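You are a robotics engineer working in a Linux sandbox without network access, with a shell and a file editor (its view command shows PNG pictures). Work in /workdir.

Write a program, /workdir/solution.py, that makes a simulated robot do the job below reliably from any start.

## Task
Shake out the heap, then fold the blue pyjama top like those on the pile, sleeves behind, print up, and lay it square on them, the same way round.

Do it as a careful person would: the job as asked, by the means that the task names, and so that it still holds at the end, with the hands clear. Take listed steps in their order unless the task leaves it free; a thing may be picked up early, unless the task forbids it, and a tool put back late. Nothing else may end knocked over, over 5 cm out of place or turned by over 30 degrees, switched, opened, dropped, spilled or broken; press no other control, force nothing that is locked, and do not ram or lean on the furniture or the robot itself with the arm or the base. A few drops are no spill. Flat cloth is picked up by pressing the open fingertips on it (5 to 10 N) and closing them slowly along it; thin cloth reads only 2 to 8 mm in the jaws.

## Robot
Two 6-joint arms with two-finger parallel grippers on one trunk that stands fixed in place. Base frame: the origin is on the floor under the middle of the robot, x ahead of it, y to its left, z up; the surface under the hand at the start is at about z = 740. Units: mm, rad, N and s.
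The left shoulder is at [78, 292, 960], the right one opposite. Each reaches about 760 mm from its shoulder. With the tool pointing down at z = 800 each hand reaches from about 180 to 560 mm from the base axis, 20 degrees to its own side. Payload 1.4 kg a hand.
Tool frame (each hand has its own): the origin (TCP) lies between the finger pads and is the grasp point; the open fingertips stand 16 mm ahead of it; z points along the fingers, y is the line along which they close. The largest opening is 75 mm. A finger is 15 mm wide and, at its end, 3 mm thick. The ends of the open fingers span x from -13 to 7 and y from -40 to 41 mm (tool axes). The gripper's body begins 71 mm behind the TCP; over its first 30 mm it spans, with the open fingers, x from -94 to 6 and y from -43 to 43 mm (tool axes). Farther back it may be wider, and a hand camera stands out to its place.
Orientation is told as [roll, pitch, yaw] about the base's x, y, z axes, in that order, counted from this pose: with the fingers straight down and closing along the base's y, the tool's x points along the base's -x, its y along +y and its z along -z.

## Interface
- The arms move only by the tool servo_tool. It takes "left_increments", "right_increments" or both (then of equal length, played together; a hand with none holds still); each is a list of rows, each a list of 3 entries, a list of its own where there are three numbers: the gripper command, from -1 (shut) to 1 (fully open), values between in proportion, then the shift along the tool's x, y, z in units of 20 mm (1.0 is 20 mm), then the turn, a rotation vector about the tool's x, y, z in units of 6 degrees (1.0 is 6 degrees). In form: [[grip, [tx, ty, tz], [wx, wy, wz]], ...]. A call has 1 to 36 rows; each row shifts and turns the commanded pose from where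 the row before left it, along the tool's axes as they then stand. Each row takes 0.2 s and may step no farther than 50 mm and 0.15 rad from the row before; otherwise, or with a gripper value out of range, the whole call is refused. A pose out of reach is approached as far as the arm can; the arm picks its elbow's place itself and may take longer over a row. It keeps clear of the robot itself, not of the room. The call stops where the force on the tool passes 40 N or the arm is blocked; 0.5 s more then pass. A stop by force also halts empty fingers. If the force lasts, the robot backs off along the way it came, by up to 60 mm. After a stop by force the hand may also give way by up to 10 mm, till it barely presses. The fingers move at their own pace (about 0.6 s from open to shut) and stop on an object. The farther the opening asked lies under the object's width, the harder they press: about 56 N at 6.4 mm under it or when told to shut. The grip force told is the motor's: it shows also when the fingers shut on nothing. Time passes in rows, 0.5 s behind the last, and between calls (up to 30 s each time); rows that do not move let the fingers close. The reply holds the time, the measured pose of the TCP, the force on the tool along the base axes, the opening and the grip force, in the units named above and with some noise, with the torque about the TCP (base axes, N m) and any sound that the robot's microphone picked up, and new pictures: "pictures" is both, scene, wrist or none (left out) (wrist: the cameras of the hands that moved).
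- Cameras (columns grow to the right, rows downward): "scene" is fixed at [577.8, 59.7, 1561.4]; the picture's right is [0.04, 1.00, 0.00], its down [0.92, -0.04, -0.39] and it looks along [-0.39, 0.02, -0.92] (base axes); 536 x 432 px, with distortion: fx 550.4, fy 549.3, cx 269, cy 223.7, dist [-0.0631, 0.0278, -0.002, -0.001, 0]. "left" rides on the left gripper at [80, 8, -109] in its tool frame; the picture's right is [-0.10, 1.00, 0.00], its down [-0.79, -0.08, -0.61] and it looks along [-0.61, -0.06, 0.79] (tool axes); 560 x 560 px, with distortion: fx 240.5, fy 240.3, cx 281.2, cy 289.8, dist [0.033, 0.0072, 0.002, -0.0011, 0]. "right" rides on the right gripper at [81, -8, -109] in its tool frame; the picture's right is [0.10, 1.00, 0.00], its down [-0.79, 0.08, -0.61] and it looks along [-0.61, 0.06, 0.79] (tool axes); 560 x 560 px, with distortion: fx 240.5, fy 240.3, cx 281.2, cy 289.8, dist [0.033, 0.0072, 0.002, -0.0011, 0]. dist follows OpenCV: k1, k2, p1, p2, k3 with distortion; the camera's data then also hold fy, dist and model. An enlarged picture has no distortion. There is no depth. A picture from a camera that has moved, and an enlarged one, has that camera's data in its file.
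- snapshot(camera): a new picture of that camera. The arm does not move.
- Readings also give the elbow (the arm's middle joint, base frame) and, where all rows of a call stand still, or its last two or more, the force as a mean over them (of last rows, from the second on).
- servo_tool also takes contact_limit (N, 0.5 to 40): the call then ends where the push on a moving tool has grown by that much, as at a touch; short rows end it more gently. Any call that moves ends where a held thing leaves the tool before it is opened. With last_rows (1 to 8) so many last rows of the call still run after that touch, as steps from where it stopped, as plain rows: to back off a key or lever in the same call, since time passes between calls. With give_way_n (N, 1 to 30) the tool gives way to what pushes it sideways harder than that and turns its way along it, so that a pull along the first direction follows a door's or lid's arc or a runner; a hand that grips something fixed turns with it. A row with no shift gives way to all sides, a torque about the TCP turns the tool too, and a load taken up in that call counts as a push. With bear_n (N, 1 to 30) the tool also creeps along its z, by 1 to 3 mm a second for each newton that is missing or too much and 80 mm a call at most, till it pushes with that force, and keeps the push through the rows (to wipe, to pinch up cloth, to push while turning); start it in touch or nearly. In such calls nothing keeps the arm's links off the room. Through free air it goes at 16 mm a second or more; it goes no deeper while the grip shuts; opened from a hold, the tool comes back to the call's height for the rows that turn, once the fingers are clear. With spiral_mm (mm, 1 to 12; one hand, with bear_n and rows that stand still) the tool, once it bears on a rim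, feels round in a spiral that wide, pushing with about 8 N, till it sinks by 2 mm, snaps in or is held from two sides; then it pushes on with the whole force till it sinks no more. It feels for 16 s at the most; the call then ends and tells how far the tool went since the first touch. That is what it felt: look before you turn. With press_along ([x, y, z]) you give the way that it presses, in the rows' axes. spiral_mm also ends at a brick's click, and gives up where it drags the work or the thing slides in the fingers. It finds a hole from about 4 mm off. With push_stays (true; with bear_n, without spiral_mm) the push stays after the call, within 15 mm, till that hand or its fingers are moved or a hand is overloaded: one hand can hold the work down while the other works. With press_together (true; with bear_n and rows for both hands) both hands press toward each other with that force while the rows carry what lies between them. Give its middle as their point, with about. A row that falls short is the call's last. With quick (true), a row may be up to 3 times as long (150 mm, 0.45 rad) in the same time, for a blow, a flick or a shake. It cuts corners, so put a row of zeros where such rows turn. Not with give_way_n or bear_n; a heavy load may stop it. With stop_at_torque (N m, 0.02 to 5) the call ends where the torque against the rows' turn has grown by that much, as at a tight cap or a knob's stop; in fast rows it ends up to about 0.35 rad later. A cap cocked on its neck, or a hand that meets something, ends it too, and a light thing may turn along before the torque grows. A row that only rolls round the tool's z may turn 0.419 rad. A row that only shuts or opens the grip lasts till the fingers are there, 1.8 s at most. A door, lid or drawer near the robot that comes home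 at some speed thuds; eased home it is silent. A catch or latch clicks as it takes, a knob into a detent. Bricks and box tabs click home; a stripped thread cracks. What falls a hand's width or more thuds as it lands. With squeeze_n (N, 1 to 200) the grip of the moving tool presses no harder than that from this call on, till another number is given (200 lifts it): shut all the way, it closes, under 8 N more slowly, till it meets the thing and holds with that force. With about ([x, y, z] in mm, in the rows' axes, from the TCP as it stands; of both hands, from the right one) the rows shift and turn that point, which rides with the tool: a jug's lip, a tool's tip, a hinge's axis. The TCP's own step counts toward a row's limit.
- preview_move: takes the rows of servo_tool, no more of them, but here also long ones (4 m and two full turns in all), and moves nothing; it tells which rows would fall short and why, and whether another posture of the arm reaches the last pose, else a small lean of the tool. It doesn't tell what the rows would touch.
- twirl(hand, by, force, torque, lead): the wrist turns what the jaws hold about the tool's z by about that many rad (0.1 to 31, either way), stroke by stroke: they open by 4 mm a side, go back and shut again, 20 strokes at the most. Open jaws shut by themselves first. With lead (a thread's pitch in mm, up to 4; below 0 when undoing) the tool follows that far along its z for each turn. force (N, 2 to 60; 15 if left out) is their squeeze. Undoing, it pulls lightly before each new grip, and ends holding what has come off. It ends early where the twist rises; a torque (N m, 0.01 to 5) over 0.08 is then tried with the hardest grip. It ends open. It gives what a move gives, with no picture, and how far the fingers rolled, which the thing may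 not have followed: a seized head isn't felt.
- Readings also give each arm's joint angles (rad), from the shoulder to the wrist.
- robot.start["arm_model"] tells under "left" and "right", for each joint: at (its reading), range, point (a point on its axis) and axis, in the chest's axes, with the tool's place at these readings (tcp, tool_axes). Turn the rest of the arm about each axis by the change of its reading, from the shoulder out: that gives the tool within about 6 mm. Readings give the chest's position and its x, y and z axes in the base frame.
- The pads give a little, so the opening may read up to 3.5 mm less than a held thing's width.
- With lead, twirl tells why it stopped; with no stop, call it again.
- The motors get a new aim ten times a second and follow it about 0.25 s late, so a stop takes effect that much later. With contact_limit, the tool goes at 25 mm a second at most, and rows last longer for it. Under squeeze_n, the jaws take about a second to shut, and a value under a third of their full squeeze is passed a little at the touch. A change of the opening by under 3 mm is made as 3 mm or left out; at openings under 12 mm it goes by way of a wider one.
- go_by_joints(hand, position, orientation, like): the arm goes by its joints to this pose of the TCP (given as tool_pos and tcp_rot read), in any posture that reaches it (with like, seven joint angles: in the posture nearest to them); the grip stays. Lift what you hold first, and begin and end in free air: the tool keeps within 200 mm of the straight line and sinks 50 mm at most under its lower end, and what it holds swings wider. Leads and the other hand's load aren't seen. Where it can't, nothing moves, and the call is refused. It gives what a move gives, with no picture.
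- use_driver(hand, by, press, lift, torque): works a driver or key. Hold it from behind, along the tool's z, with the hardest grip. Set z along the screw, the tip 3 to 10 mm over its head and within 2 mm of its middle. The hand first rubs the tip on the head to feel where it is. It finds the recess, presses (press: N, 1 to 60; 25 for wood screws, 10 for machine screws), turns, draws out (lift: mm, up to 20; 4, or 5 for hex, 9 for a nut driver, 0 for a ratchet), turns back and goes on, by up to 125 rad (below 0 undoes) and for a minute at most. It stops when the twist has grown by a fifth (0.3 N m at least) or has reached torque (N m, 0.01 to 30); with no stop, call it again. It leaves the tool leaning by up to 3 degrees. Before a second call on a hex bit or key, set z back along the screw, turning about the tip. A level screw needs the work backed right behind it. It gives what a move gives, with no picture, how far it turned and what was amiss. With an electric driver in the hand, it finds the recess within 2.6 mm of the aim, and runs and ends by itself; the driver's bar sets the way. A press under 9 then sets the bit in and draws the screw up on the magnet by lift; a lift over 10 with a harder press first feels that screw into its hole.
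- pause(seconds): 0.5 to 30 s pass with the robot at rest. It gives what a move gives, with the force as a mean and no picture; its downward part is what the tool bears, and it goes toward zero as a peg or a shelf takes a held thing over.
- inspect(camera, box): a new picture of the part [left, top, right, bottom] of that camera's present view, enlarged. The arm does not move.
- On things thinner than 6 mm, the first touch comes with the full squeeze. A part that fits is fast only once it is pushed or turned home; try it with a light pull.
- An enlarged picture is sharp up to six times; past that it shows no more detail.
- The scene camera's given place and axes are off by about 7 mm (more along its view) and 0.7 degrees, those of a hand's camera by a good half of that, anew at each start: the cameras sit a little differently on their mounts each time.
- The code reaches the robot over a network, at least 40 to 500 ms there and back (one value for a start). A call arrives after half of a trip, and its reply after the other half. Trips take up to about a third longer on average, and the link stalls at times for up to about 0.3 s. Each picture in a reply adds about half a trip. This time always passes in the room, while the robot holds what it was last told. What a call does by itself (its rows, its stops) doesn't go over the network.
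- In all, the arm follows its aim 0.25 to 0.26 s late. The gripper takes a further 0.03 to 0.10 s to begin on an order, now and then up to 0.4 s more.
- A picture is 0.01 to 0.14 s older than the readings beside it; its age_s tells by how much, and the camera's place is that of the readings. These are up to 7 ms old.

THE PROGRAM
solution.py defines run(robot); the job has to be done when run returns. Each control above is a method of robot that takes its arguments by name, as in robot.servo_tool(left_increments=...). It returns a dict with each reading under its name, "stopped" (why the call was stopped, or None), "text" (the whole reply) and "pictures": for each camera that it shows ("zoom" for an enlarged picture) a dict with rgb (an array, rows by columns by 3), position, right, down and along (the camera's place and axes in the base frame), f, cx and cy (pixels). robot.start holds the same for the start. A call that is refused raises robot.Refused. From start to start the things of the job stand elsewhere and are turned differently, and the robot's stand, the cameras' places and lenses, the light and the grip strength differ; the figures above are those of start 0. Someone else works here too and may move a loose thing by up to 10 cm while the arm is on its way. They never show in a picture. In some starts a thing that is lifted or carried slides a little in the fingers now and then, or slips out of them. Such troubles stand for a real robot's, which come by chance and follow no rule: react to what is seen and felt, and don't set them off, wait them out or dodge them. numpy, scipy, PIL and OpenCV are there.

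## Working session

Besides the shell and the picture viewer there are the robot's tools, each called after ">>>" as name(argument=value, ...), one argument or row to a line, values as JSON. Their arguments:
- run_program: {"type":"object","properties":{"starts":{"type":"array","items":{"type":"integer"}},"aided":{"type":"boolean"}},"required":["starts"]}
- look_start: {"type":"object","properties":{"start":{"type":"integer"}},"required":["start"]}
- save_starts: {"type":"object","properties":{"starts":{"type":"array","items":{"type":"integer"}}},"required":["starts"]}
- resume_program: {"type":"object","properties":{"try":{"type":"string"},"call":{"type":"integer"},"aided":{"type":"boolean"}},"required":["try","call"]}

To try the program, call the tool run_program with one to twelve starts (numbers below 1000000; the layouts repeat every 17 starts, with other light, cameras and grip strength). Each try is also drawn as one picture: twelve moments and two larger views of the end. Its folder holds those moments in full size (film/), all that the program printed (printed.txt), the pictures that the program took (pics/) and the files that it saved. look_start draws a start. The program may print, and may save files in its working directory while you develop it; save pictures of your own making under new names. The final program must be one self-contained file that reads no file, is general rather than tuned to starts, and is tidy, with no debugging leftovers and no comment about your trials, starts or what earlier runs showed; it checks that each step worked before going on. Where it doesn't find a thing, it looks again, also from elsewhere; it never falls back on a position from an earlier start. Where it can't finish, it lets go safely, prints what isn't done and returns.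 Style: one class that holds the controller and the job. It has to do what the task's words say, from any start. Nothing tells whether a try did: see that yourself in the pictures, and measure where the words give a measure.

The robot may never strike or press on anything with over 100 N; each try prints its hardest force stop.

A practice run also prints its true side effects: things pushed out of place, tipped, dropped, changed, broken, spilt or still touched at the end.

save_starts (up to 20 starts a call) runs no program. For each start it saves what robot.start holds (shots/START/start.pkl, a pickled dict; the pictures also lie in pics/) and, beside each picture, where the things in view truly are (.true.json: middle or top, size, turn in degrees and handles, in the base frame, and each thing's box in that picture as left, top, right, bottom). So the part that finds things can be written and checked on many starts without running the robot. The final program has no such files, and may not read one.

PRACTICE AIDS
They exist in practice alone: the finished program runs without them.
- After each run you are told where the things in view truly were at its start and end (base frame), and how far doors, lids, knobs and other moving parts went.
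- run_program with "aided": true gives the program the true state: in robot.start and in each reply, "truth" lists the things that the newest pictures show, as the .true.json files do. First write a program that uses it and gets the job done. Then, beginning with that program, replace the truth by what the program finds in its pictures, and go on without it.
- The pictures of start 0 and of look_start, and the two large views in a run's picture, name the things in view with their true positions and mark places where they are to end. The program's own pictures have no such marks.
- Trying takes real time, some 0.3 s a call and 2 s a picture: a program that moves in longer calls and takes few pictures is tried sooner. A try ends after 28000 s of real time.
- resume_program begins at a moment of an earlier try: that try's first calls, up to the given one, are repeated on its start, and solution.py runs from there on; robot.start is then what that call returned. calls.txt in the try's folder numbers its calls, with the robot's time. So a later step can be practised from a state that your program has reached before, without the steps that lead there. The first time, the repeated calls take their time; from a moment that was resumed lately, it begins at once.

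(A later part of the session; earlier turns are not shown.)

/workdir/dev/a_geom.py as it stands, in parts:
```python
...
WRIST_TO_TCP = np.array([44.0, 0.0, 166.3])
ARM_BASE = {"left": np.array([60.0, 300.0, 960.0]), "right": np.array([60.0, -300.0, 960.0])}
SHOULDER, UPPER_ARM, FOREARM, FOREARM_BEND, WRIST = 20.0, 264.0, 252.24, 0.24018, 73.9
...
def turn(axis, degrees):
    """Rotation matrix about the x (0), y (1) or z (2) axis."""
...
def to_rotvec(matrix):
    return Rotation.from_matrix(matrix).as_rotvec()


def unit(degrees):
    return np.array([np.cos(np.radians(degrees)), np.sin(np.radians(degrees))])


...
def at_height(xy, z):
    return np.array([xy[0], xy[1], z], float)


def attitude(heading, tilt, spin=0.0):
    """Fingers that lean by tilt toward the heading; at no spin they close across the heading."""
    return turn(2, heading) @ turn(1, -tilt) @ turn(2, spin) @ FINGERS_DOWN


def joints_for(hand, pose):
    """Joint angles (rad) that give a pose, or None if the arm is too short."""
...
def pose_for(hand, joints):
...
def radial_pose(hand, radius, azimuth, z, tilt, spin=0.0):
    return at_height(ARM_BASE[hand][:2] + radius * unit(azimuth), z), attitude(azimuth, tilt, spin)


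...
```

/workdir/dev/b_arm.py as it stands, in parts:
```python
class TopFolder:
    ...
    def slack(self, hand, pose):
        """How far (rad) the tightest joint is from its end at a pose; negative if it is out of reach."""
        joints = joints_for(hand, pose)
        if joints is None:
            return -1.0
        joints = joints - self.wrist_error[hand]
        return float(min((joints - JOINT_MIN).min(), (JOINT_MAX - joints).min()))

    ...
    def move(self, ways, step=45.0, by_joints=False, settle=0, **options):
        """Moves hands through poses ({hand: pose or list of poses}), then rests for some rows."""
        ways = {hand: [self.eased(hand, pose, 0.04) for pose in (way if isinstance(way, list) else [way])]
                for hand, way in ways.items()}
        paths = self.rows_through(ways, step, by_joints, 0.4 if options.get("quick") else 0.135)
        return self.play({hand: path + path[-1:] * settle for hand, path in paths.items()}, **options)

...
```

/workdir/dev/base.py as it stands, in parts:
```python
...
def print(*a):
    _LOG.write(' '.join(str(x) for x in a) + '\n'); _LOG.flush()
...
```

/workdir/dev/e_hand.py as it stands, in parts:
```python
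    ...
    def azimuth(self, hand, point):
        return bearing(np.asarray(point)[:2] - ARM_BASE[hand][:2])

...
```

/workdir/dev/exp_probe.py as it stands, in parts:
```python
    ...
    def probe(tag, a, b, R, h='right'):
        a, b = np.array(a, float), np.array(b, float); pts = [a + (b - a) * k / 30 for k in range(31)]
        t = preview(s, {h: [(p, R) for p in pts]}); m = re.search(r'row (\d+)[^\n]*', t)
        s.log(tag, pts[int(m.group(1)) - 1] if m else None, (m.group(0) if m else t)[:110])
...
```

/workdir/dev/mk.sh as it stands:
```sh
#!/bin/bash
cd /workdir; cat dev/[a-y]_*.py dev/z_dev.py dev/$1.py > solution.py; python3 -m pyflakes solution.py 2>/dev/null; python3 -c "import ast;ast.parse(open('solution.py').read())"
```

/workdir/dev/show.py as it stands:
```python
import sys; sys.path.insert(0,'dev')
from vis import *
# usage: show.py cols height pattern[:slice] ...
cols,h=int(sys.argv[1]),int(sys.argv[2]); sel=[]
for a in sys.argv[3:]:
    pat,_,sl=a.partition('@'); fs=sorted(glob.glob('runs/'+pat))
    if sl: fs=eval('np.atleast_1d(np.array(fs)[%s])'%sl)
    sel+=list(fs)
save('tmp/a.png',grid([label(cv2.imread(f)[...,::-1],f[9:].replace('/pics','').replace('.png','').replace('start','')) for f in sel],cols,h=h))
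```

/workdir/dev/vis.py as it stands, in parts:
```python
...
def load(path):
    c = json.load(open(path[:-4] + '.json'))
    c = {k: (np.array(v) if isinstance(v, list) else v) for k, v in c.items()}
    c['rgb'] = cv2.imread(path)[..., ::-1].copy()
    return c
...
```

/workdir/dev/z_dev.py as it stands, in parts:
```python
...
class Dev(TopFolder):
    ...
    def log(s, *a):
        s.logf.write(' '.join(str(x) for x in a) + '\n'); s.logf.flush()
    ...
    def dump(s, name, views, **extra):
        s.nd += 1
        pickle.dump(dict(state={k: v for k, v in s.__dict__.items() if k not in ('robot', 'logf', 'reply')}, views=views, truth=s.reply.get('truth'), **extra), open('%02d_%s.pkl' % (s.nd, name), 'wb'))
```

View /workdir/tmp/b.png

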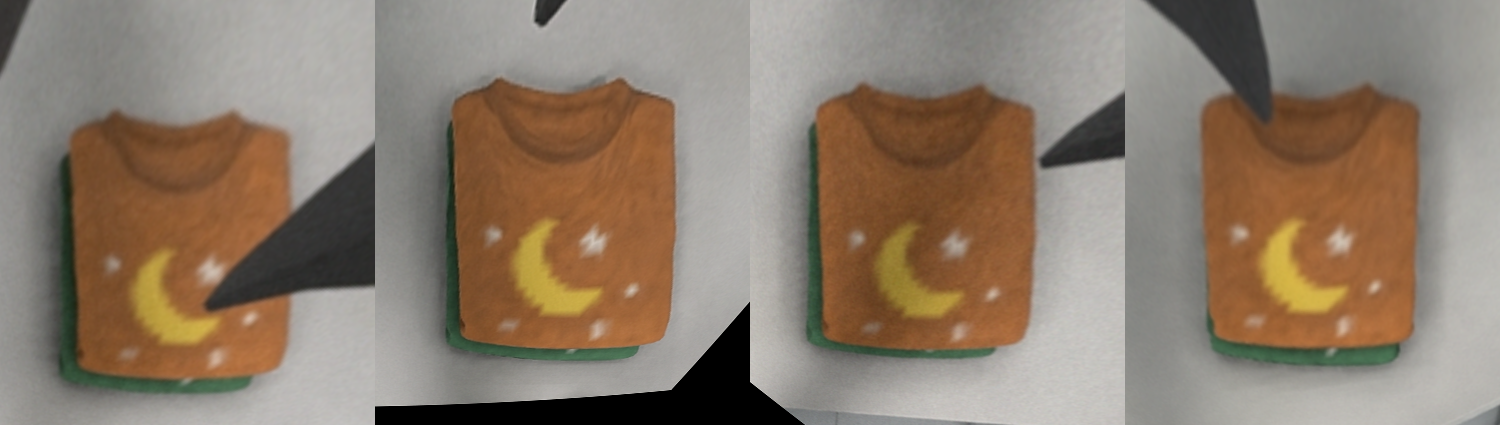

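View /workdir/runs/008_start8/film.png

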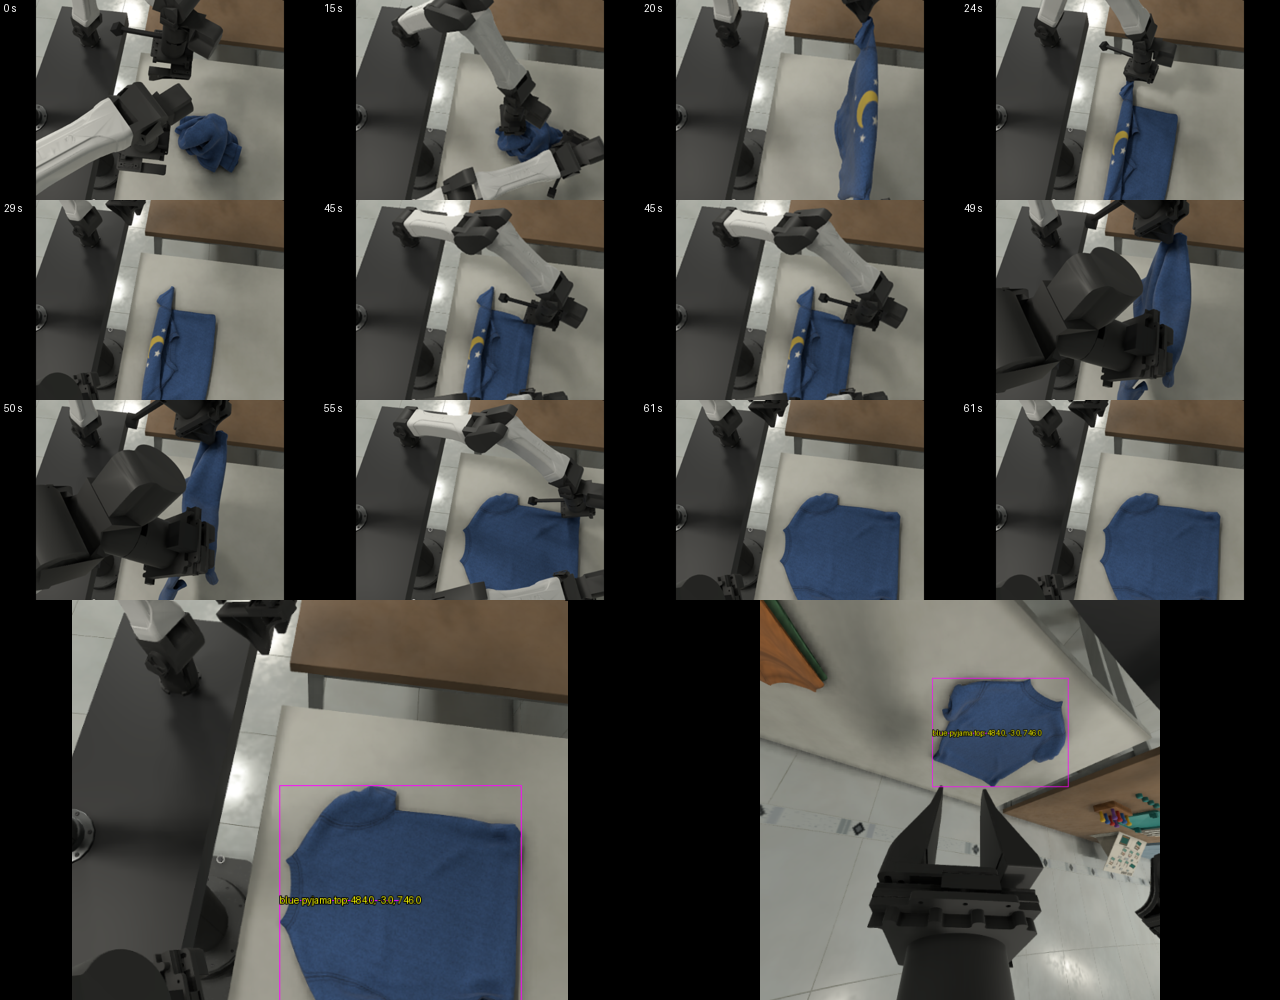

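```bash
cd /workdir; sed -n 1,200p dev/exp1.py | cut -c1-260; ls runs/009_start5/pics | grep png | tr '\n' ' '; grep -h "T open" runs/009_start*/log.txt | awk '$3>0.7' | cut -c1-170 | head -30
```

```text
def unfold(b, mode, y0=0):
    F, a = heap_frame(b.T())
    b.take(dict(right=tip('right', F(530, 10), 745, a + 50, 10), left=tip('left', F(396, 178), 743, a - 100, 10)), width=50, hover=110, mode=mode)
    b.go(**{h: (b.cmd[h][0] - 110 * b.cmd[h][1][:, 2], b.cmd[h][1]) for h in HANDS})
    b.go(**seq(both(450, 1000, 400, 30), both(450, 1100, 490, 40))); b.truth()
    b.shake(HANDS, [0, 0, -80], 2)
    b.go(**seq(both(620, 1020, 490, 55), both(560, 900, 490, 40), both(420, 810, 490, 20), both(330, 775, 480, 5)), step=40); b.truth()
    b.release(HANDS, pictures='scene'); b.truth()
    C, n = own(b)
    u = (C[0] - C[1]) / np.linalg.norm(C[0] - C[1]); v = np.array([u[1], -u[0]]); th = angle(v)
    b.take(dict(left=tip('left', C[0] + 12 * v, 743, th, 5), right=tip('right', C[1] + 10 * u + 25 * v, 743, th, 5)), mode=mode)
    w = 255
    b.go(**seq(both(500, 900, w, 30, head=0), both(400, 1200, w, 55, head=0))); b.truth()
    b.shake(HANDS, [0, 0, -80], 2); b.truth()
    b.go(**seq(both(260, 1150, w, 45, y0, head=0), both(300, 1020, w, 35, y0, head=0), both(450, 870, w, 25, y0, head=0), both(600, 765, w, 30, y0, head=0)), step=40); b.truth()
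    b.release(HANDS); b.park(pictures='both'); b.truth()

def fold(b, picks, S, th, mode, width=40, lift=0.8, spin=0):
    """picks: {hand: ((s,t),(s,t))}"""
    b.take({h: tip(h, S(*p[0]), 744, th, 0, spin) for h, p in picks.items()}, width=width, mode=mode)
    ways = {}
    for h, (a, c) in picks.items():
        a, c = np.array(a, float), np.array(c, float); d = np.linalg.norm(c - a) / 2
        ways[h] = [tip(h, S(*(a + (c - a) * (1 - np.cos(k)) / 2)), 742 + 12 * k / np.pi + lift * d * np.sin(k), th, 0, spin) for k in np.linspace(0, np.pi, 7)[1:]]
    b.go(**ways, step=35); b.truth()
    b.release(list(picks), width=25)

def run(robot):
    b = Bot(robot); N = startno(); V = VAR[N]; print(N, V)
    if V.get('cal'): calib_views(b); b.park()
    mode = V['mode']
    unfold(b, mode, -60)
    C, n = own(b); ax = (C[0] + C[1]) / 2 - n; th = angle(ax); v = unit(th); u = unit(th + 90)
    S = lambda s, t: n + (s - 28) * v + t * u
    for h, sg in (('left', 1), ('right', -1)):
        o = 'right' if h == 'left' else 'left'
        sl = ((125, 170 * sg), (125, 25 * sg)); hm = ((345, 150 * sg), (345, 45 * sg))
        if V['side'] == 0:
            fold(b, {h: sl}, S, th, mode); robot.snapshot(camera='scene'); fold(b, {h: hm}, S, th, mode)
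        elif V['side'] == 1:
            fold(b, {h: hm, o: sl}, S, th, mode)
        else:
            fold(b, {h: ((185, 150 * sg), (185, 35 * sg))}, S, th, mode)
        b.park(pictures='both'); b.truth()
    if V['hem'] == 0: fold(b, {'right': ((372, 0), (90, 0))}, S, th, mode, width=75, lift=0.7)
    else: fold(b, {'right': ((372, -62), (90, -62)), 'left': ((372, 62), (90, 62))}, S, th, mode, width=35, lift=0.7)
    b.park(pictures='both'); b.truth()

VAR = {5: dict(mode=0, side=0, hem=0, cal=1), 22: dict(mode=1, side=1, hem=1), 39: dict(mode=2, side=2, hem=0),
       10: dict(mode=1, side=0, hem=1), 27: dict(mode=2, side=1, hem=0), 4: dict(mode=0, side=2, hem=1, cal=1),
       21: dict(mode=2, side=0, hem=0), 8: dict(mode=0, side=1, hem=1, cal=1), 14: dict(mode=1, side=2, hem=0),
       13: dict(mode=0, side=0, hem=1), 11: dict(mode=1, side=0, hem=0), 3: dict(mode=2, side=0, hem=1)}
000_left.png 000_right.png 000_scene.png 001_left.png 001_right.png 002_left.png 002_right.png 004_left.png 004_right.png 005_left.png 005_right.png 007_left.png 007_right.png 008_left.png 008_right.png 010_left.png 010_right.png 011_left.png 011_right.png 013_left.png 013_right.png 014_left.png 014_right.png 016_left.png 016_right.png 017_left.png 017_right.png 019_left.png 019_right.png 020_left.png 020_right.png 022_left.png 022_right.png 023_left.png 023_right.png 037_scene.png 047_left.png 047_right.png 047_scene.png 054_scene.png 061_left.png 061_right.png 061_scene.png 068_scene.png 075_left.png 075_right.png 075_scene.png 082_left.png 082_right.png 082_scene.png    T open 0.77 c [430.0, -29.0, 747.0] top 779.0 own [[614, 93, 742], [600, -196, 750], [278, -230, 746], [409, 106, 752]] neck [239.0, 20.0, 748.0]
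   T open 0.78 c [430.0, -29.0, 747.0] top 779.0 own [[614, 92, 741], [599, -206, 749], [278, -230, 746], [409, 106, 752]] neck [240.0, 20.0, 748.0]
   T open 0.78 c [430.0, -29.0, 747.0] top 779.0 own [[614, 92, 741], [599, -206, 749], [278, -230, 746], [409, 106, 752]] neck [240.0, 20.0, 748.0]
   T open 0.78 c [430.0, -29.0, 747.0] top 779.0 own [[614, 92, 741], [599, -206, 749], [278, -230, 746], [409, 106, 752]] neck [240.0, 20.0, 748.0]
   T open 0.78 c [430.0, -29.0, 747.0] top 779.0 own [[614, 92, 741], [599, -206, 749], [278, -230, 746], [409, 106, 752]] neck [240.0, 20.0, 748.0]
   T open 0.78 c [430.0, -29.0, 747.0] top 779.0 own [[614, 92, 741], [599, -206, 749], [278, -230, 746], [409, 106, 752]] neck [240.0, 20.0, 748.0]
```

```bash
cd /workdir; for d in runs/009_start*; do ls $d/pics | grep scene.png | tr '\n' ' '; echo $d; done; A=""; for d in runs/009_start*; do A="$A ${d#runs/}/pics/*scene.png@[2]"; done; python3 dev/show.py 4 300 $A
```

```text
000_scene.png 011_scene.png 021_scene.png 028_scene.png 035_scene.png 043_scene.png 050_scene.png 057_scene.png runs/009_start10
000_scene.png 011_scene.png 021_scene.png 028_scene.png 035_scene.png 043_scene.png 050_scene.png 057_scene.png runs/009_start11
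000_scene.png 011_scene.png 021_scene.png 028_scene.png 035_scene.png 042_scene.png 049_scene.png 056_scene.png runs/009_start13
000_scene.png 011_scene.png 021_scene.png 028_scene.png 035_scene.png 042_scene.png runs/009_start14
000_scene.png 011_scene.png 022_scene.png 030_scene.png 037_scene.png 045_scene.png 052_scene.png 059_scene.png runs/009_start21
000_scene.png 011_scene.png 022_scene.png 029_scene.png 036_scene.png 044_scene.png runs/009_start22
000_scene.png 011_scene.png 021_scene.png 028_scene.png 035_scene.png 042_scene.png runs/009_start27
000_scene.png 011_scene.png 022_scene.png 030_scene.png 037_scene.png 045_scene.png 052_scene.png 060_scene.png runs/009_start3
000_scene.png 011_scene.png 022_scene.png 029_scene.png 036_scene.png 043_scene.png runs/009_start39
000_scene.png 037_scene.png 047_scene.png 054_scene.png 061_scene.png 068_scene.png runs/009_start4
000_scene.png 037_scene.png 047_scene.png 054_scene.png 061_scene.png 068_scene.png 075_scene.png 082_scene.png runs/009_start5
000_scene.png 036_scene.png 047_scene.png 054_scene.png 061_scene.png 068_scene.png runs/009_start8
```

View /workdir/tmp/a.png

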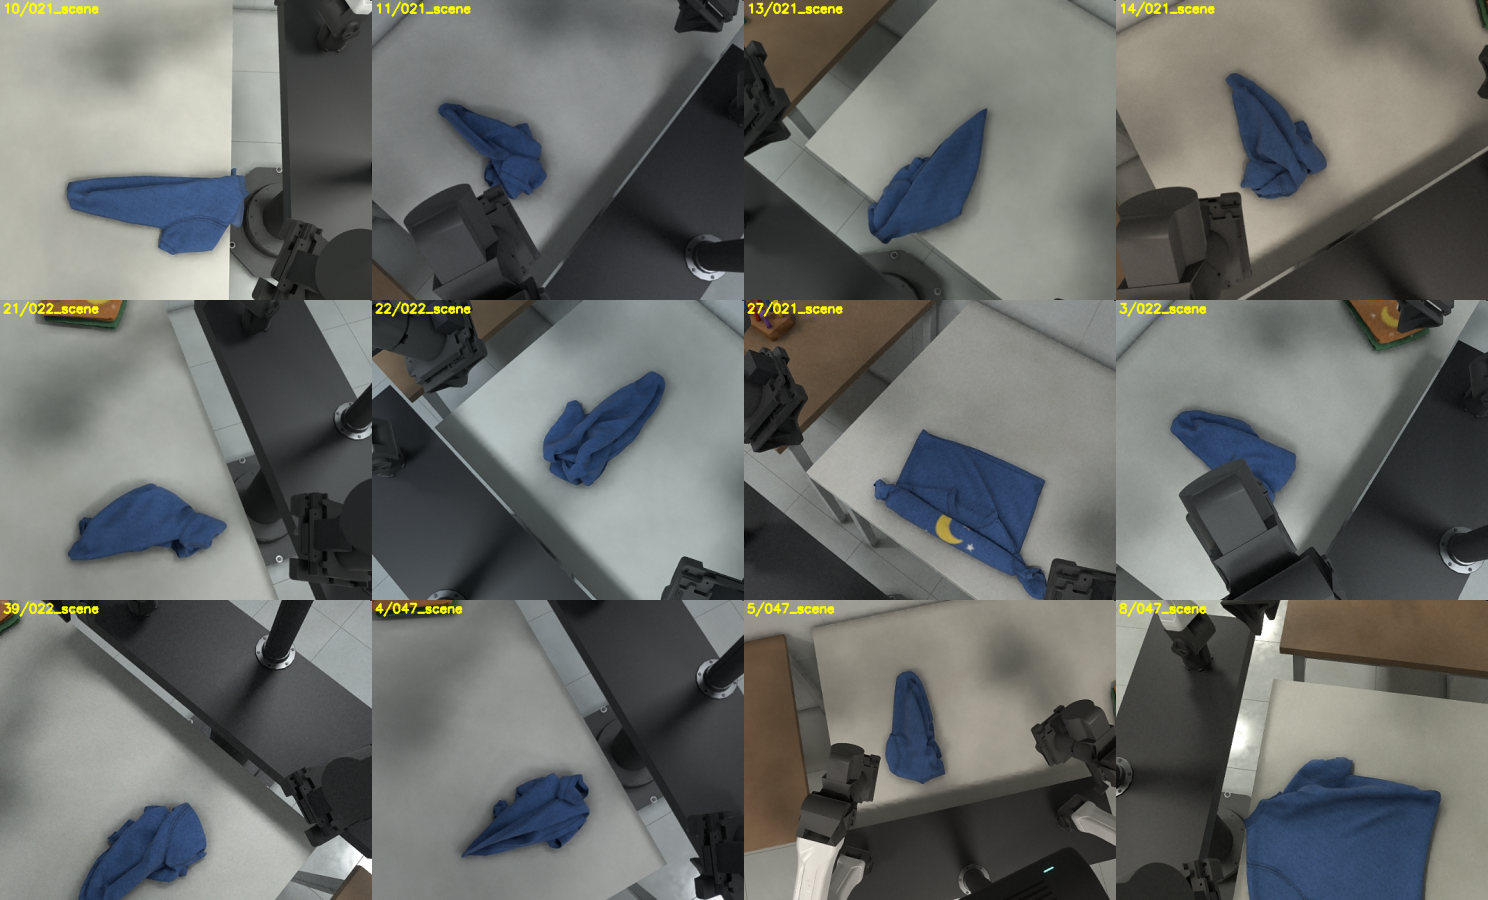

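```bash
cd /workdir; grep -h -o "row [0-9]*: [^;]*" runs/013_start*/log.txt | sed 's/row [0-9]*: //' | sort | uniq -c; cat dev/exp_probe.py | cut -c1-250; head -c 1500 runs/012_start0/log.txt; head -12 runs/013_start31/log.txt | cut -c1-220
```

```text
      1 the arm can't take that pose from this posture
     20 the arm would meet the other arm
     15 the arm would meet the robot's body
def preview(s, ways):
    rows = {}
    for h, path in ways.items():
        p, R = s.sent[h]; rows[h + '_increments'] = out = []
        for q, Q in path:
            out.append([1.0, (R.T @ (q - p) / 20).tolist(), (to_rotvec(R.T @ Q) / np.radians(6)).tolist()]); p, R = q, Q
    return s.robot.preview_move(**rows)['text']
def run(robot):
    import re
    s = Dev(robot)
    s.move(dict(left=radial_pose('left', 250, 20, 1110, 32), right=radial_pose('right', 220, 0, 1110, 32)), by_joints=True)
    def probe(tag, a, b, R, h='right'):
        a, b = np.array(a, float), np.array(b, float); pts = [a + (b - a) * k / 30 for k in range(31)]
        t = preview(s, {h: [(p, R) for p in pts]}); m = re.search(r'row (\d+)[^\n]*', t)
        s.log(tag, pts[int(m.group(1)) - 1] if m else None, (m.group(0) if m else t)[:110])
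    for z in (756, 850, 950):
        for head, tilt in ((0, 0), (0, 20), (0, 40), (90, 0), (-90, 0), (45, 20), (0, -20)):
            for y in (-300, -100):
                probe(f'z{z} h{head} t{tilt}', (400, y, z), (100, y, z), attitude(head, tilt))
    for z in (756, 800, 900):
        for head, tilt in ((-90, 0), (-90, 30), (0, 0), (-180, 0), (-45, 0), (-135, 0)):
            probe(f'side z{z} h{head} t{tilt}', (30, -680, z), (30, -380, z), attitude(head, tilt))
    for z, tilt in ((1000, 20), (1100, 35), (900, 10), (760, 0), (760, 20)):
        for hl, hr in ((0, 0), (-30, 30), (-90, 90), (30, -30)):
            ws = np.linspace(400, 100, 31)
            t = preview(s, dict(left=[(np.array([400, w / 2, z]), attitude(hl, tilt)) for w in ws], right=[(np.array([400, -w / 2, z]), attitude(hr, tilt)) for w in ws]))
            m = re.search(r'row (\d+)[^\n]*', t); s.log('pair', z, tilt, hl, ws[int(m.group(1)) - 1] if m else None, (m.group(0) if m else t)[:90])
t 2.3 real 1  | l [ 295  386 1110] e[ 0  0 -2] F[-1 -2 -2] g75.0 | r [ 280 -300 1110] e[0 2 0] F[1 2 2] g75.0
z756 h0 t0 [ 200. -300.  756.] row 21, 22, 23, 24, 25, 26, 27, 28, 29, 30, 31 (row 21: the arm would meet the robot's body; short by 5.0 mm a
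z756 h0 t0 [ 160. -100.  756.] row 25, 26, 27, 28, 29, 30, 31 (row 25: the arm would meet the robot's body; short by 11.0 mm and 0.0 rad; no 
z756 h0 t20 [ 290. -300.  756.] row 12, 13, 14, 15, 16, 17, 18, 19, 20, 21, 22, 23, 24, 25, 26, 27, 28, 29, 30, 31 (row 12: the arm would meet
z756 h0 t20 [ 290. -100.  756.] row 12, 13, 14, 15, 16, 17, 18, 19, 20, 21, 22, 23, 24, 25, 26, 27, 28, 29, 30, 31 (row 12: the arm would meet
z756 h0 t40 [ 310. -300.  756.] row 10, 11, 12, 13, 14, 15, 16, 17, 18, 19, 20, 21, 22, 23, 24, 25, 26, 27, 28, 29, 30, 31 (row 10: the arm wo
z756 h0 t40 [ 310. -100.  756.] row 10, 11, 12, 13, 14, 15, 16, 17, 18, 19, 20, 21, 22, 23, 24, 25, 26, 27, 28, 29, 30, 31 (row 10: the arm wo
z756 h90 t0 [ 220. -300.  756.] row 19, 20, 21, 22, 23, 24, 25, 26, 27, 28, 29, 30, 31 (row 19: the arm would meet the robot's body; short by 
z756 h90 t0 [ 220. -100.  756.] row 19, 20, 21, 22, 23, 24, 25, 26, 27, 28, 29, 30, 31 (row 19: the arm would meet the robot's body; short by 
z756 h-90 t0 [ 220. -300.  756.] row 19, 20, 21, 22, 23, 24, 25, 26, 27, 28, 29, 30, 31 (row 19: the arm would meet the robot's body; short by 
z756 h-90 t0 [ 340. -100.  756.] row 7, 8, 9, 10, 11, 12, 13, 14, 15, 16, 17, 18, 19, 20, 21, 22, 23, 2431 {'u': 1, 'T': 95, 'close': 90, 'x': 310, 'rt': 25, 'roll': 0, 'order': 1, 'hopen': 75, 'pt': 60}
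t 2.6 real 3  | l [ 389  271 1030] e[-1  2  1] F[-5 -1 -3] g75.0 | r [ 385 -357 1030] e[-2 -2 -7] F[0 0 0] g75.0
t 7.1 real 7  | l [ 371   82 1060] e[-4  3 -1] F[-5  4 -5] g75.0 | r [ 244 -562 1060] e[ 3  1 -5] F[2 0 0] g75.0
t 11.1 real 12  | l [ 259  207 1110] e[ 5 -1  2] F[ 0 -2  2] g75.0 | r [ 259 -207 1110] e[ 2 -2  1] F[ 1 -1  3] g75.0
t 18.1 real 27  | l [288 194 878] e[2 1 4] F[0 0 3] g40.0 | r [419 -18 878] e[ 0 -5  5] F[-8 -7 -2] g40.0
t 20.3 real 32  | l [298 178 782] e[3 1 4] F[0 0 2] g40.0 | r [409  -2 782] e[4 0 9] F[0 0 2] g40.0
t 27.2 real 104  | l [296 177 745] e[ 0 -2 13] F[-3  1 14] g4.0 | r [406  -2 741] e[10  5 18] F[-1 -2  6] g2.8
held ['left', 'right']
t 28.8 real 122  | l [287 192 853] e[-1  2 -5] F[-3  0 -3] g3.7 | r [415 -17 850] e[-3 -2 -7] F[ 0  0 -2] g2.8
t 33.3 real 153  | l [ 419  196 1107] e[  2 -10  -7] F[-3 -2 -7] g3.7 | r [ 419 -296 1107] e[-1  8 -7] F[-2  3 -5] g2.8
t 35.1 real 164  | l [ 419  196 1107] e[  4 -10   1] F[-4 -1 -4] g3.7 | r [ 419 -296 1107] e[-1  9  1] F[-1  1 -2] g2.8
t 39.8 real 194  | l [336 194 771] e[  9 -11   4] F[-1 -2  1] g3.7 | r [ 336 -294  771] e[7 7 4] F[-2  1  2] g2.8
```

```bash
cd /workdir; cat > dev/exp_probe2.py <<'E'
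def preview(s, ways):
    rows = {}
    for h, path in ways.items():
        p, R = s.sent[h]; rows[h + '_increments'] = out = []
        for q, Q in path:
            out.append([0.0, (R.T @ (q - p) / 20).tolist(), (to_rotvec(R.T @ Q) / np.radians(6)).tolist()]); p, R = q, Q
    return s.robot.preview_move(**rows)['text']
def run(robot):
    import re
    s = Dev(robot); rng = np.random.default_rng(s.N); out = []
    s.move(dict(left=radial_pose('left', 380, 15, 1000, 20), right=radial_pose('right', 380, -15, 1000, 20)), by_joints=True)
    def rand(h, p):
        for _ in range(30):
            pose = (p, attitude(s.azimuth(h, p) + rng.uniform(-75, 75), rng.uniform(-15, 50), 0))
            if s.slack(h, pose) > 0.05: return pose
    while len(out) < 130 and time.time() - s.t0 < 240:
        if s.N % 2:
            c = np.array([rng.uniform(330, 600), rng.uniform(-200, 200), rng.choice([756, 756, 850, 1100])]); d = at_height(unit(rng.uniform(10, 170)) * rng.uniform(0, 50), 0)
            T = dict(left=rand('left', c + d), right=rand('right', c - d))
        else:
            p = np.array([rng.uniform(100, 260), rng.uniform(-400, 100), rng.choice([756, 756, 800, 900, 1000, 1150])]) if rng.random() < .65 else np.array([rng.uniform(-80, 150), rng.uniform(-520, -420), rng.uniform(790, 900)])
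            T = dict(right=rand('right', p))
        if any(v is None for v in T.values()): continue
        J = {h: [joints_for(h, s.sent[h]) * (1 - k) + joints_for(h, T[h]) * k for k in np.linspace(0, 1, 37)[1:] ** 0.6] for h in T}
        try: t = preview(s, {h: [pose_for(h, q) for q in J[h]] for h in T})
        except Exception as e: s.log(str(e)[:100]); continue
        m = re.search(r'\(row (\d+): ([^;]*)', t)
        out.append((J, int(m.group(1)) if m else None, m.group(2) if m else None))
    pickle.dump(out, open('probe.pkl', 'wb')); s.log(len(out), time.time() - s.t0)
E
dev/mk.sh exp_probe2
```

```text
(no output)
```

>>> run_program(
  starts=[0,3,5,4],
  aided=true,
)

```text
start 0: the program ran to its end; ended at 39 s after 131 calls; force stops 0; side effects: none; picture: runs/014_start0/film.png
truly, at the start (base frame, mm): blue pyjama top middle [461.0, 95.0, 771.0], its own corners (two of the hem, then the upper outer ends) [[383.0, 87.0, 741.0], [456.0, 97.0, 742.0], [514.0, -6.0, 741.0], [406.0, 169.0, 741.0]], the middle of its top edge [546.0, 72.0, 745.0], 20% lying open
truly, at the end (base frame, mm): blue pyjama top middle [461.0, 95.0, 771.0], its own corners (two of the hem, then the upper outer ends) [[383.0, 87.0, 741.0], [456.0, 97.0, 742.0], [514.0, -6.0, 741.0], [406.0, 169.0, 741.0]], the middle of its top edge [546.0, 72.0, 745.0], 20% lying open; folded orange pyjama top middle [519.0, -519.0, 771.0], turned -94.0 degrees; folded green pyjama top middle [518.0, -520.0, 750.0], turned -97.0 degrees

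start 3: the program ran to its end; ended at 50 s after 131 calls; force stops 0; side effects: none; picture: runs/014_start3/film.png
truly, at the start (base frame, mm): blue pyjama top middle [360.0, 139.0, 771.0], its own corners (two of the hem, then the upper outer ends) [[291.0, 101.0, 741.0], [354.0, 139.0, 742.0], [447.0, 66.0, 741.0], [280.0, 186.0, 741.0]], the middle of its top edge [447.0, 151.0, 745.0], 21% lying open
truly, at the end (base frame, mm): blue pyjama top middle [360.0, 139.0, 771.0], its own corners (two of the hem, then the upper outer ends) [[291.0, 101.0, 741.0], [354.0, 139.0, 742.0], [447.0, 66.0, 741.0], [280.0, 186.0, 741.0]], the middle of its top edge [447.0, 151.0, 745.0], 21% lying open; folded orange pyjama top middle [375.0, -511.0, 771.0], turned -121.0 degrees; folded green pyjama top middle [374.0, -502.0, 750.0], turned -124.0 degrees

start 5: the program ran to its end; ended at 43 s after 131 calls; force stops 0; side effects: none; picture: runs/014_start5/film.png
truly, at the start (base frame, mm): blue pyjama top middle [436.0, 78.0, 771.0], its own corners (two of the hem, then the upper outer ends) [[358.0, 70.0, 741.0], [431.0, 80.0, 742.0], [488.0, -23.0, 741.0], [381.0, 153.0, 741.0]], the middle of its top edge [521.0, 55.0, 745.0], 20% lying open
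truly, at the end (base frame, mm): blue pyjama top middle [436.0, 78.0, 771.0], its own corners (two of the hem, then the upper outer ends) [[358.0, 70.0, 741.0], [431.0, 80.0, 742.0], [488.0, -23.0, 741.0], [381.0, 153.0, 741.0]], the middle of its top edge [521.0, 55.0, 745.0], 20% lying open; folded orange pyjama top middle [341.0, -684.0, 771.0], turned -100.0 degrees; folded green pyjama top middle [339.0, -686.0, 750.0], turned -102.0 degrees

start 4: the program ran to its end; ended at 17 s after 131 calls; force stops 0; side effects: none; picture: runs/014_start4/film.png
truly, at the start (base frame, mm): blue pyjama top middle [475.0, 56.0, 771.0], its own corners (two of the hem, then the upper outer ends) [[398.0, 42.0, 741.0], [470.0, 58.0, 742.0], [536.0, -40.0, 741.0], [414.0, 126.0, 741.0]], the middle of its top edge [562.0, 40.0, 745.0], 21% lying open
truly, at the end (base frame, mm): blue pyjama top middle [475.0, 56.0, 771.0], its own corners (two of the hem, then the upper outer ends) [[398.0, 42.0, 741.0], [470.0, 58.0, 742.0], [536.0, -40.0, 741.0], [414.0, 126.0, 741.0]], the middle of its top edge [562.0, 40.0, 745.0], 21% lying open; folded orange pyjama top middle [423.0, -600.0, 771.0], turned -116.0 degrees; folded green pyjama top middle [421.0, -591.0, 750.0], turned -118.0 degrees
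```

```bash
cd /workdir; cat > tmp/fitc.py <<'E'
exec(open('/workdir/dev/off.py').read())
from collections import Counter
D={k:pickle.load(open(f'runs/014_start{k}/probe.pkl','rb')) for k in (0,3,4,5)}
for k in D: print(k,Counter(d[2] for d in D[k]))
def chain(hand,q):
    p,R=pose_for(hand,q); pan=turn(2,np.degrees(q[0])); up=np.pi/2-q[1]; fore=up-q[2]+FOREARM_BEND
    S=np.array([SHOULDER,0,0]); E=S+UPPER_ARM*np.array([np.cos(up),0,np.sin(up)]); W=E+FOREARM*np.array([np.cos(fore),0,np.sin(fore)])
    f=lambda x:ARM_BASE[hand]+pan@x
    S,E,W=f(S),f(E),f(W); W2=p-R@WRIST_TO_TCP; T=lambda *x:p+R@np.array(x,float)
    pts=[(S+E)/2,E, E+(W-E)*.25,E+(W-E)*.5,E+(W-E)*.75, W,(W+W2)/2,W2,T(-44,0,-125),T(-44,25,-90),T(-44,-25,-90),T(-20,0,-45),T(0,0,0),T(80,0,-109),T(30,0,-115)]
    return np.array(pts)
grp=np.array([0,0,1,1,1,2,2,3,4,5,5,6,7,8,8])
S=[]
for k in (3,5):
    for J,r,why in D[k]:
        if why and 'other arm' in why and r>1:
            S.append([(chain('left',(J['left'][r-1]+J['left'][r-2])/2),chain('right',(J['right'][r-1]+J['right'][r-2])/2))][0])
dist=np.array([np.linalg.norm(a[:,None]-b,axis=2) for a,b in S]); print(len(S))
def f(x):
    r=x[grp]; return np.r_[(dist-r[:,None]-r).reshape(len(S),-1).min(1),(x-x0)*0.3]
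x0=np.array([50,45,55,55,55,50,40,35,25.]); x=least_squares(f,x0,loss='soft_l1',f_scale=5).x; e=f(x)[:len(S)]
print(x,np.percentile(e,[0,2,10,50,90,98,100]))
r=x[grp]; w=(dist-r[:,None]-r).reshape(len(S),-1).argmin(1); print(Counter(tuple(sorted(divmod(int(i),len(grp)))) for i in w))
# body
S=[]
for k in (0,4):
    for J,r_,why in D[k]:
        if why and 'body' in why and r_>1: S.append(chain('right',(J['right'][r_-1]+J['right'][r_-2])/2))
S=np.array(S); print(len(S))
def boxd(P,lo,hi): return np.linalg.norm(np.maximum(np.maximum(lo-P,P-hi),0),axis=-1)
def g(x,full=False):
    rr=x[5:][grp][2:]; P=S[:,2:]
    d=boxd(P,np.array([-200,-x[1],x[2]]),np.array([x[0],x[1],x[3]]))-rr
    d2=np.linalg.norm(P[...,:2]-[x[4],0],axis=-1)-45-rr
    if full: return d,d2
    return np.r_[np.minimum(d,d2).min(1),(x-y0)*np.r_[[.1]*5,[.5]*9]]
y0=np.r_[120,390,880,920,0,x]; y=least_squares(g,y0,loss='soft_l1',f_scale=5).x; e=g(y)[:len(S)]
print(y,np.percentile(e,[0,2,10,50,90,98,100])); d,d2=g(y,True); print(Counter((int(i)+2) for i in d.argmin(1)),(d2.min(1)<d.min(1)).sum())
for i in np.argsort(-e)[:12]: print(e[i].round(),S[i][[5,7,12,13]].round().tolist())
E
OMP_NUM_THREADS=1 python3 tmp/fitc.py
```

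```text
0 Counter({None: 71, "the arm would meet the robot's body": 59})
3 Counter({None: 75, 'the arm would meet the other arm': 55})
4 Counter({"the arm would meet the robot's body": 68, None: 62})
5 Counter({None: 73, 'the arm would meet the other arm': 56, "the arm would meet the robot's body": 1})
111
[50.  45.  55.9 62.  49.  16.3 13.2 12.3 -9.7] [-32.2 -17.  -11.9   0.2   8.7  14.   18.3]
Counter({(7, 7): 61, (7, 8): 25, (8, 8): 19, (7, 13): 4, (9, 10): 2})
127
[223.1 504.5 840.7 982.7   0.   50.   45.    1.    0.2   0.1   0.1   0.1   0.1  -0. ] [-1.  -0.3 -0.2 -0.1  0.   0.1  1. ]
Counter({12: 36, 8: 26, 13: 20, 9: 16, 7: 13, 11: 6, 14: 4, 6: 4, 10: 2}) 0
1.0 [[253.0, -177.0, 1013.0], [257.0, -175.0, 940.0], [286.0, -231.0, 780.0], [192.0, -144.0, 824.0]]
0.0 [[114.0, -334.0, 1202.0], [149.0, -356.0, 1141.0], [176.0, -418.0, 983.0], [107.0, -308.0, 1020.0]]
0.0 [[233.0, -179.0, 1017.0], [262.0, -159.0, 952.0], [305.0, -149.0, 786.0], [186.0, -183.0, 840.0]]
0.0 [[255.0, -384.0, 983.0], [241.0, -378.0, 911.0], [160.0, -384.0, 759.0], [107.0, -385.0, 884.0]]
0.0 [[223.0, -76.0, 996.0], [245.0, -45.0, 933.0], [311.0, -31.0, 774.0], [186.0, -66.0, 811.0]]
0.0 [[236.0, -250.0, 1025.0], [258.0, -244.0, 955.0], [268.0, -242.0, 784.0], [160.0, -262.0, 862.0]]
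0.0 [[150.0, -319.0, 1162.0], [196.0, -328.0, 1105.0], [262.0, -368.0, 951.0], [146.0, -306.0, 980.0]]
0.0 [[230.0, -12.0, 1027.0], [243.0, 10.0, 957.0], [259.0, 23.0, 787.0], [172.0, -51.0, 858.0]]
0.0 [[227.0, -71.0, 1044.0], [243.0, -48.0, 976.0], [293.0, -50.0, 811.0], [170.0, -75.0, 864.0]]
0.0 [[242.0, 1.0, 1039.0], [251.0, 16.0, 967.0], [284.0, 12.0, 799.0], [165.0, 7.0, 862.0]]
0.0 [[235.0, -201.0, 1023.0], [253.0, -191.0, 952.0], [255.0, -189.0, 780.0], [165.0, -246.0, 863.0]]
0.0 [[257.0, -279.0, 1101.0], [263.0, -278.0, 1027.0], [235.0, -279.0, 857.0], [146.0, -286.0, 958.0]]
```

```bash
cd /workdir; cat >> tmp/fitc.py <<'E'
print('-----')
FREE=[]
for k in (0,4):
    for J,r_,why in D[k]:
        if why is None: FREE.append(chain('right',J['right'][-1]))
FREE=np.array(FREE)
def sd(P,lo,hi):
    q=np.maximum(lo-P,P-hi); return np.linalg.norm(np.maximum(q,0),axis=-1)+np.minimum(q.max(-1),0)
def dd(x,P): return sd(P[:,2:],np.array([-200,-x[1],x[2]]),np.array([x[0],x[1],x[3]]))-x[4:][grp][2:]
y0=np.r_[120,390,880,920,50,45,55,55,50,40,20,15,25]
y=least_squares(lambda x:np.r_[dd(x,S).min(1),np.minimum(dd(x,FREE).min(1),0),(x-y0)*np.r_[[.1]*4,[.3]*9]],y0,loss='soft_l1',f_scale=5).x
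e=dd(y,S).min(1); print(y,np.percentile(e,[0,2,10,50,90,98,100]),np.sort(dd(y,FREE).min(1))[:5]); print(Counter((int(i)+2) for i in dd(y,S).argmin(1)))
for i in np.argsort(-e)[:6]: print(e[i].round(),S[i][[5,7,12,13]].round().tolist())
FR=[]
for k in (3,5):
    for J,r_,why in D[k]:
        if why is None: FR.append((chain('left',J['left'][-1]),chain('right',J['right'][-1])))
fd=np.array([np.linalg.norm(a[:,None]-b,axis=2) for a,b in FR]); print(len(fd))
for rr in (x,y[4:]):
    r=rr[grp]; print(np.percentile((fd-r[:,None]-r).reshape(len(fd),-1).min(1),[0,10,50,90]),np.percentile((dist-r[:,None]-r).reshape(len(dist),-1).min(1),[0,10,50,90,100]))
E
OMP_NUM_THREADS=1 python3 tmp/fitc.py | sed -n '/-----/,$p'
```

```text
-----
[254.5 493.6 990.5 929.   50.   45.   39.   38.7  38.8  37.1  40.7  40.8  33.6] [-7.7 -7.  -5.   0.1  8.5  9.8 13.3] [-7.8 -7.4 -5.8 -5.1 -4.8]
Counter({7: 31, 8: 30, 6: 20, 10: 12, 11: 9, 9: 9, 13: 9, 12: 5, 14: 2})
13.0 [[114.0, -334.0, 1202.0], [149.0, -356.0, 1141.0], [176.0, -418.0, 983.0], [107.0, -308.0, 1020.0]]
10.0 [[186.0, -282.0, 1052.0], [207.0, -279.0, 981.0], [213.0, -275.0, 809.0], [117.0, -325.0, 889.0]]
10.0 [[220.0, -390.0, 1015.0], [228.0, -395.0, 942.0], [228.0, -380.0, 770.0], [216.0, -283.0, 864.0]]
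10.0 [[74.0, -457.0, 1052.0], [76.0, -477.0, 981.0], [84.0, -487.0, 810.0], [13.0, -402.0, 886.0]]
10.0 [[86.0, -512.0, 1048.0], [86.0, -511.0, 974.0], [37.0, -489.0, 810.0], [-27.0, -452.0, 924.0]]
10.0 [[262.0, -192.0, 1014.0], [256.0, -195.0, 940.0], [215.0, -158.0, 778.0], [270.0, -271.0, 828.0]]
148
[-115.3  -76.7   -7.9   41.2] [-32.2 -11.9   0.2   8.7  18.3]
[-80.6 -69.4 -40.8   1.3] [-68.  -42.6 -15.3  11.8  48.8]
```

```bash
cd /workdir; sed -n 2,8p runs/014_start3/calls.txt | cut -c1-300; cat >> tmp/fitc.py <<'E'
print('=====')
r=x[grp]; c=(fd-r[:,None]-r).reshape(len(fd),-1)
for i in np.argsort(c.min(1))[:14]: print(c[i].min().round(),divmod(int(c[i].argmin()),len(grp)),FR[i][0][[5,7,12]].round().tolist(),FR[i][1][[5,7,12]].round().tolist())
print([d[1] for d in D[3]])
E
OMP_NUM_THREADS=1 python3 tmp/fitc.py | sed -n '/=====/,$p'
```

```text
2 3.2 s preview_move
3 3.6 s preview_move
4 4.0 s preview_move
5 4.4 s preview_move
6 4.7 s preview_move
7 5.0 s preview_move
8 5.4 s preview_move
=====
-115.0 (7, 7) [[334.0, -50.0, 1093.0], [345.0, -64.0, 1021.0], [341.0, -81.0, 850.0]] [[332.0, -67.0, 1094.0], [336.0, -63.0, 1020.0], [338.0, -86.0, 850.0]]
-105.0 (7, 7) [[363.0, 5.0, 1094.0], [373.0, -5.0, 1022.0], [371.0, 2.0, 850.0]] [[354.0, -35.0, 1094.0], [367.0, -23.0, 1022.0], [370.0, -23.0, 850.0]]
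-98.0 (7, 7) [[386.0, 53.0, 1075.0], [379.0, 59.0, 1002.0], [387.0, 139.0, 850.0]] [[366.0, 63.0, 1090.0], [379.0, 79.0, 1019.0], [371.0, 111.0, 850.0]]
-96.0 (7, 7) [[367.0, 63.0, 1001.0], [376.0, 56.0, 928.0], [372.0, 55.0, 756.0]] [[343.0, 12.0, 995.0], [361.0, 33.0, 926.0], [372.0, 54.0, 756.0]]
-96.0 (7, 7) [[418.0, 9.0, 1092.0], [420.0, 8.0, 1018.0], [386.0, -1.0, 850.0]] [[423.0, -26.0, 1094.0], [437.0, -15.0, 1022.0], [436.0, -15.0, 850.0]]
-94.0 (7, 7) [[447.0, 79.0, 995.0], [445.0, 80.0, 921.0], [429.0, 126.0, 756.0]] [[407.0, 81.0, 992.0], [425.0, 101.0, 923.0], [464.0, 105.0, 756.0]]
-91.0 (7, 7) [[431.0, -32.0, 1057.0], [459.0, -57.0, 994.0], [550.0, -30.0, 850.0]] [[455.0, -63.0, 1073.0], [486.0, -44.0, 1008.0], [552.0, -60.0, 850.0]]
-89.0 (7, 7) [[420.0, 22.0, 987.0], [412.0, 29.0, 914.0], [354.0, 67.0, 756.0]] [[429.0, 5.0, 998.0], [441.0, 14.0, 926.0], [435.0, 42.0, 756.0]]
-85.0 (7, 7) [[301.0, 79.0, 989.0], [326.0, 56.0, 923.0], [362.0, 41.0, 756.0]] [[284.0, 28.0, 997.0], [291.0, 39.0, 924.0], [326.0, 30.0, 756.0]]
-84.0 (7, 7) [[472.0, 41.0, 999.0], [488.0, 31.0, 928.0], [498.0, 32.0, 756.0]] [[470.0, -21.0, 996.0], [489.0, -8.0, 925.0], [493.0, 22.0, 756.0]]
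-84.0 (7, 7) [[459.0, 35.0, 1000.0], [473.0, 25.0, 928.0], [468.0, 27.0, 756.0]] [[420.0, 22.0, 976.0], [442.0, 42.0, 909.0], [517.0, 15.0, 756.0]]
-82.0 (6, 7) [[411.0, 13.0, 962.0], [439.0, -10.0, 897.0], [530.0, 28.0, 756.0]] [[443.0, -3.0, 998.0], [459.0, 10.0, 927.0], [475.0, 10.0, 756.0]]
-82.0 (8, 8) [[440.0, 6.0, 989.0], [437.0, 8.0, 915.0], [454.0, 71.0, 756.0]] [[416.0, 38.0, 971.0], [425.0, 46.0, 898.0], [500.0, -16.0, 756.0]]
-80.0 (5, 5) [[343.0, 55.0, 991.0], [367.0, 34.0, 925.0], [394.0, 15.0, 756.0]] [[315.0, 71.0, 988.0], [311.0, 66.0, 914.0], [328.0, 1.0, 756.0]]
[None, 34, 30, 29, None, None, None, None, None, 34, None, 31, 33, 31, 33, None, 34, 30, None, None, 36, 31, None, None, None, None, 23, None, None, None, None, None, None, 33, None, 32, None, 32, None, None, None, 36, 30, 35, 32, 32, 30, 26, None, 32, None, 23, None, 34, 30, None, 35, 30, 30, 36, None, None, 27, None, None, 32, None, None, None, 24, None, None, None, None, None, None, None, None, None, None, None, None, None, None, 36, None, None, 26, 36, None, None, 28, 34, None, None, 28, 35, 26, None, None, 30, 35, None, None, 36, None, 35, None, 30, None, 35, None, None, None, None, None, None, None, 29, 35, None, None, None, None, 34, 34, 36, None, 36, 30]
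```

```bash
cd /workdir; cat >> tmp/fitc.py <<'E'
print('+++++')
r=x[grp]
def cl(a,b): return (np.linalg.norm(chain('left',a)[:,None]-chain('right',b),axis=2)-r[:,None]-r).min()
L0=joints_for('left',radial_pose('left',380,15,1000,20)); R0=joints_for('right',radial_pose('right',380,-15,1000,20))
for J,k,why in D[3][:24]:
    print(k,[int(cl(a,b)) for a,b in list(zip(J['left'],J['right']))[23:]],'| static',int(min(cl(a,R0) for a in J['left'])),int(min(cl(L0,b) for b in J['right'])))
E
OMP_NUM_THREADS=1 python3 tmp/fitc.py | sed -n '/+++++/,$p'
```

```text
+++++
None [26, 13, 0, -10, -21, -32, -41, -50, -58, -64, -70, -74, -76] | static 230 361
34 [111, 99, 87, 76, 65, 54, 43, 33, 22, 13, 3, -5, -14] | static 259 355
30 [72, 57, 42, 28, 14, 0, -12, -25, -37, -50, -61, -73, -84] | static 204 453
29 [71, 56, 41, 26, 12, -1, -15, -28, -41, -53, -65, -76, -86] | static 299 370
None [75, 62, 49, 36, 24, 12, 1, -9, -19, -29, -38, -47, -56] | static 278 343
None [170, 156, 142, 128, 115, 102, 89, 77, 64, 50, 36, 22, 9] | static 439 310
None [175, 160, 145, 130, 115, 101, 87, 71, 55, 39, 24, 9, -5] | static 391 441
None [186, 173, 160, 148, 135, 123, 111, 100, 88, 76, 64, 53, 42] | static 372 399
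None [168, 154, 141, 127, 114, 100, 87, 71, 56, 41, 26, 12, -1] | static 471 331
34 [105, 91, 78, 65, 53, 42, 31, 21, 12, 4, -2, -9, -14] | static 486 170
None [85, 69, 52, 37, 21, 7, -6, -20, -32, -43, -52, -59, -63] | static 243 449
31 [81, 66, 50, 36, 21, 7, -5, -18, -30, -41, -51, -60, -68] | static 308 383
33 [130, 114, 98, 82, 67, 51, 36, 22, 7, -6, -20, -34, -47] | static 350 348
31 [78, 63, 50, 37, 25, 13, 3, -6, -15, -23, -29, -34, -37] | static 292 398
33 [110, 94, 80, 66, 52, 40, 28, 17, 5, -5, -14, -23, -28] | static 484 227
None [71, 60, 48, 37, 27, 18, 8, 0, -7, -15, -22, -28, -34] | static 344 302
34 [85, 74, 63, 53, 44, 35, 27, 19, 12, 5, 0, -6, -11] | static 400 254
30 [66, 51, 36, 21, 7, -6, -19, -32, -45, -57, -68, -78, -87] | static 363 300
None [113, 97, 82, 68, 54, 40, 26, 13, 0, -12, -24, -37, -48] | static 409 304
None [179, 165, 151, 138, 125, 113, 97, 82, 68, 56, 46, 38, 35] | static 509 221
36 [140, 126, 113, 100, 87, 75, 63, 51, 40, 29, 18, 8, -1] | static 230 462
31 [80, 66, 52, 39, 26, 14, 2, -8, -18, -29, -40, -50, -59] | static 433 239
None [91, 77, 63, 50, 37, 25, 13, 1, -9, -19, -30, -39, -48] | static 325 270
None [82, 69, 56, 45, 34, 22, 10, 0, -7, -10, -9, -6, -9] | static 344 286
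```

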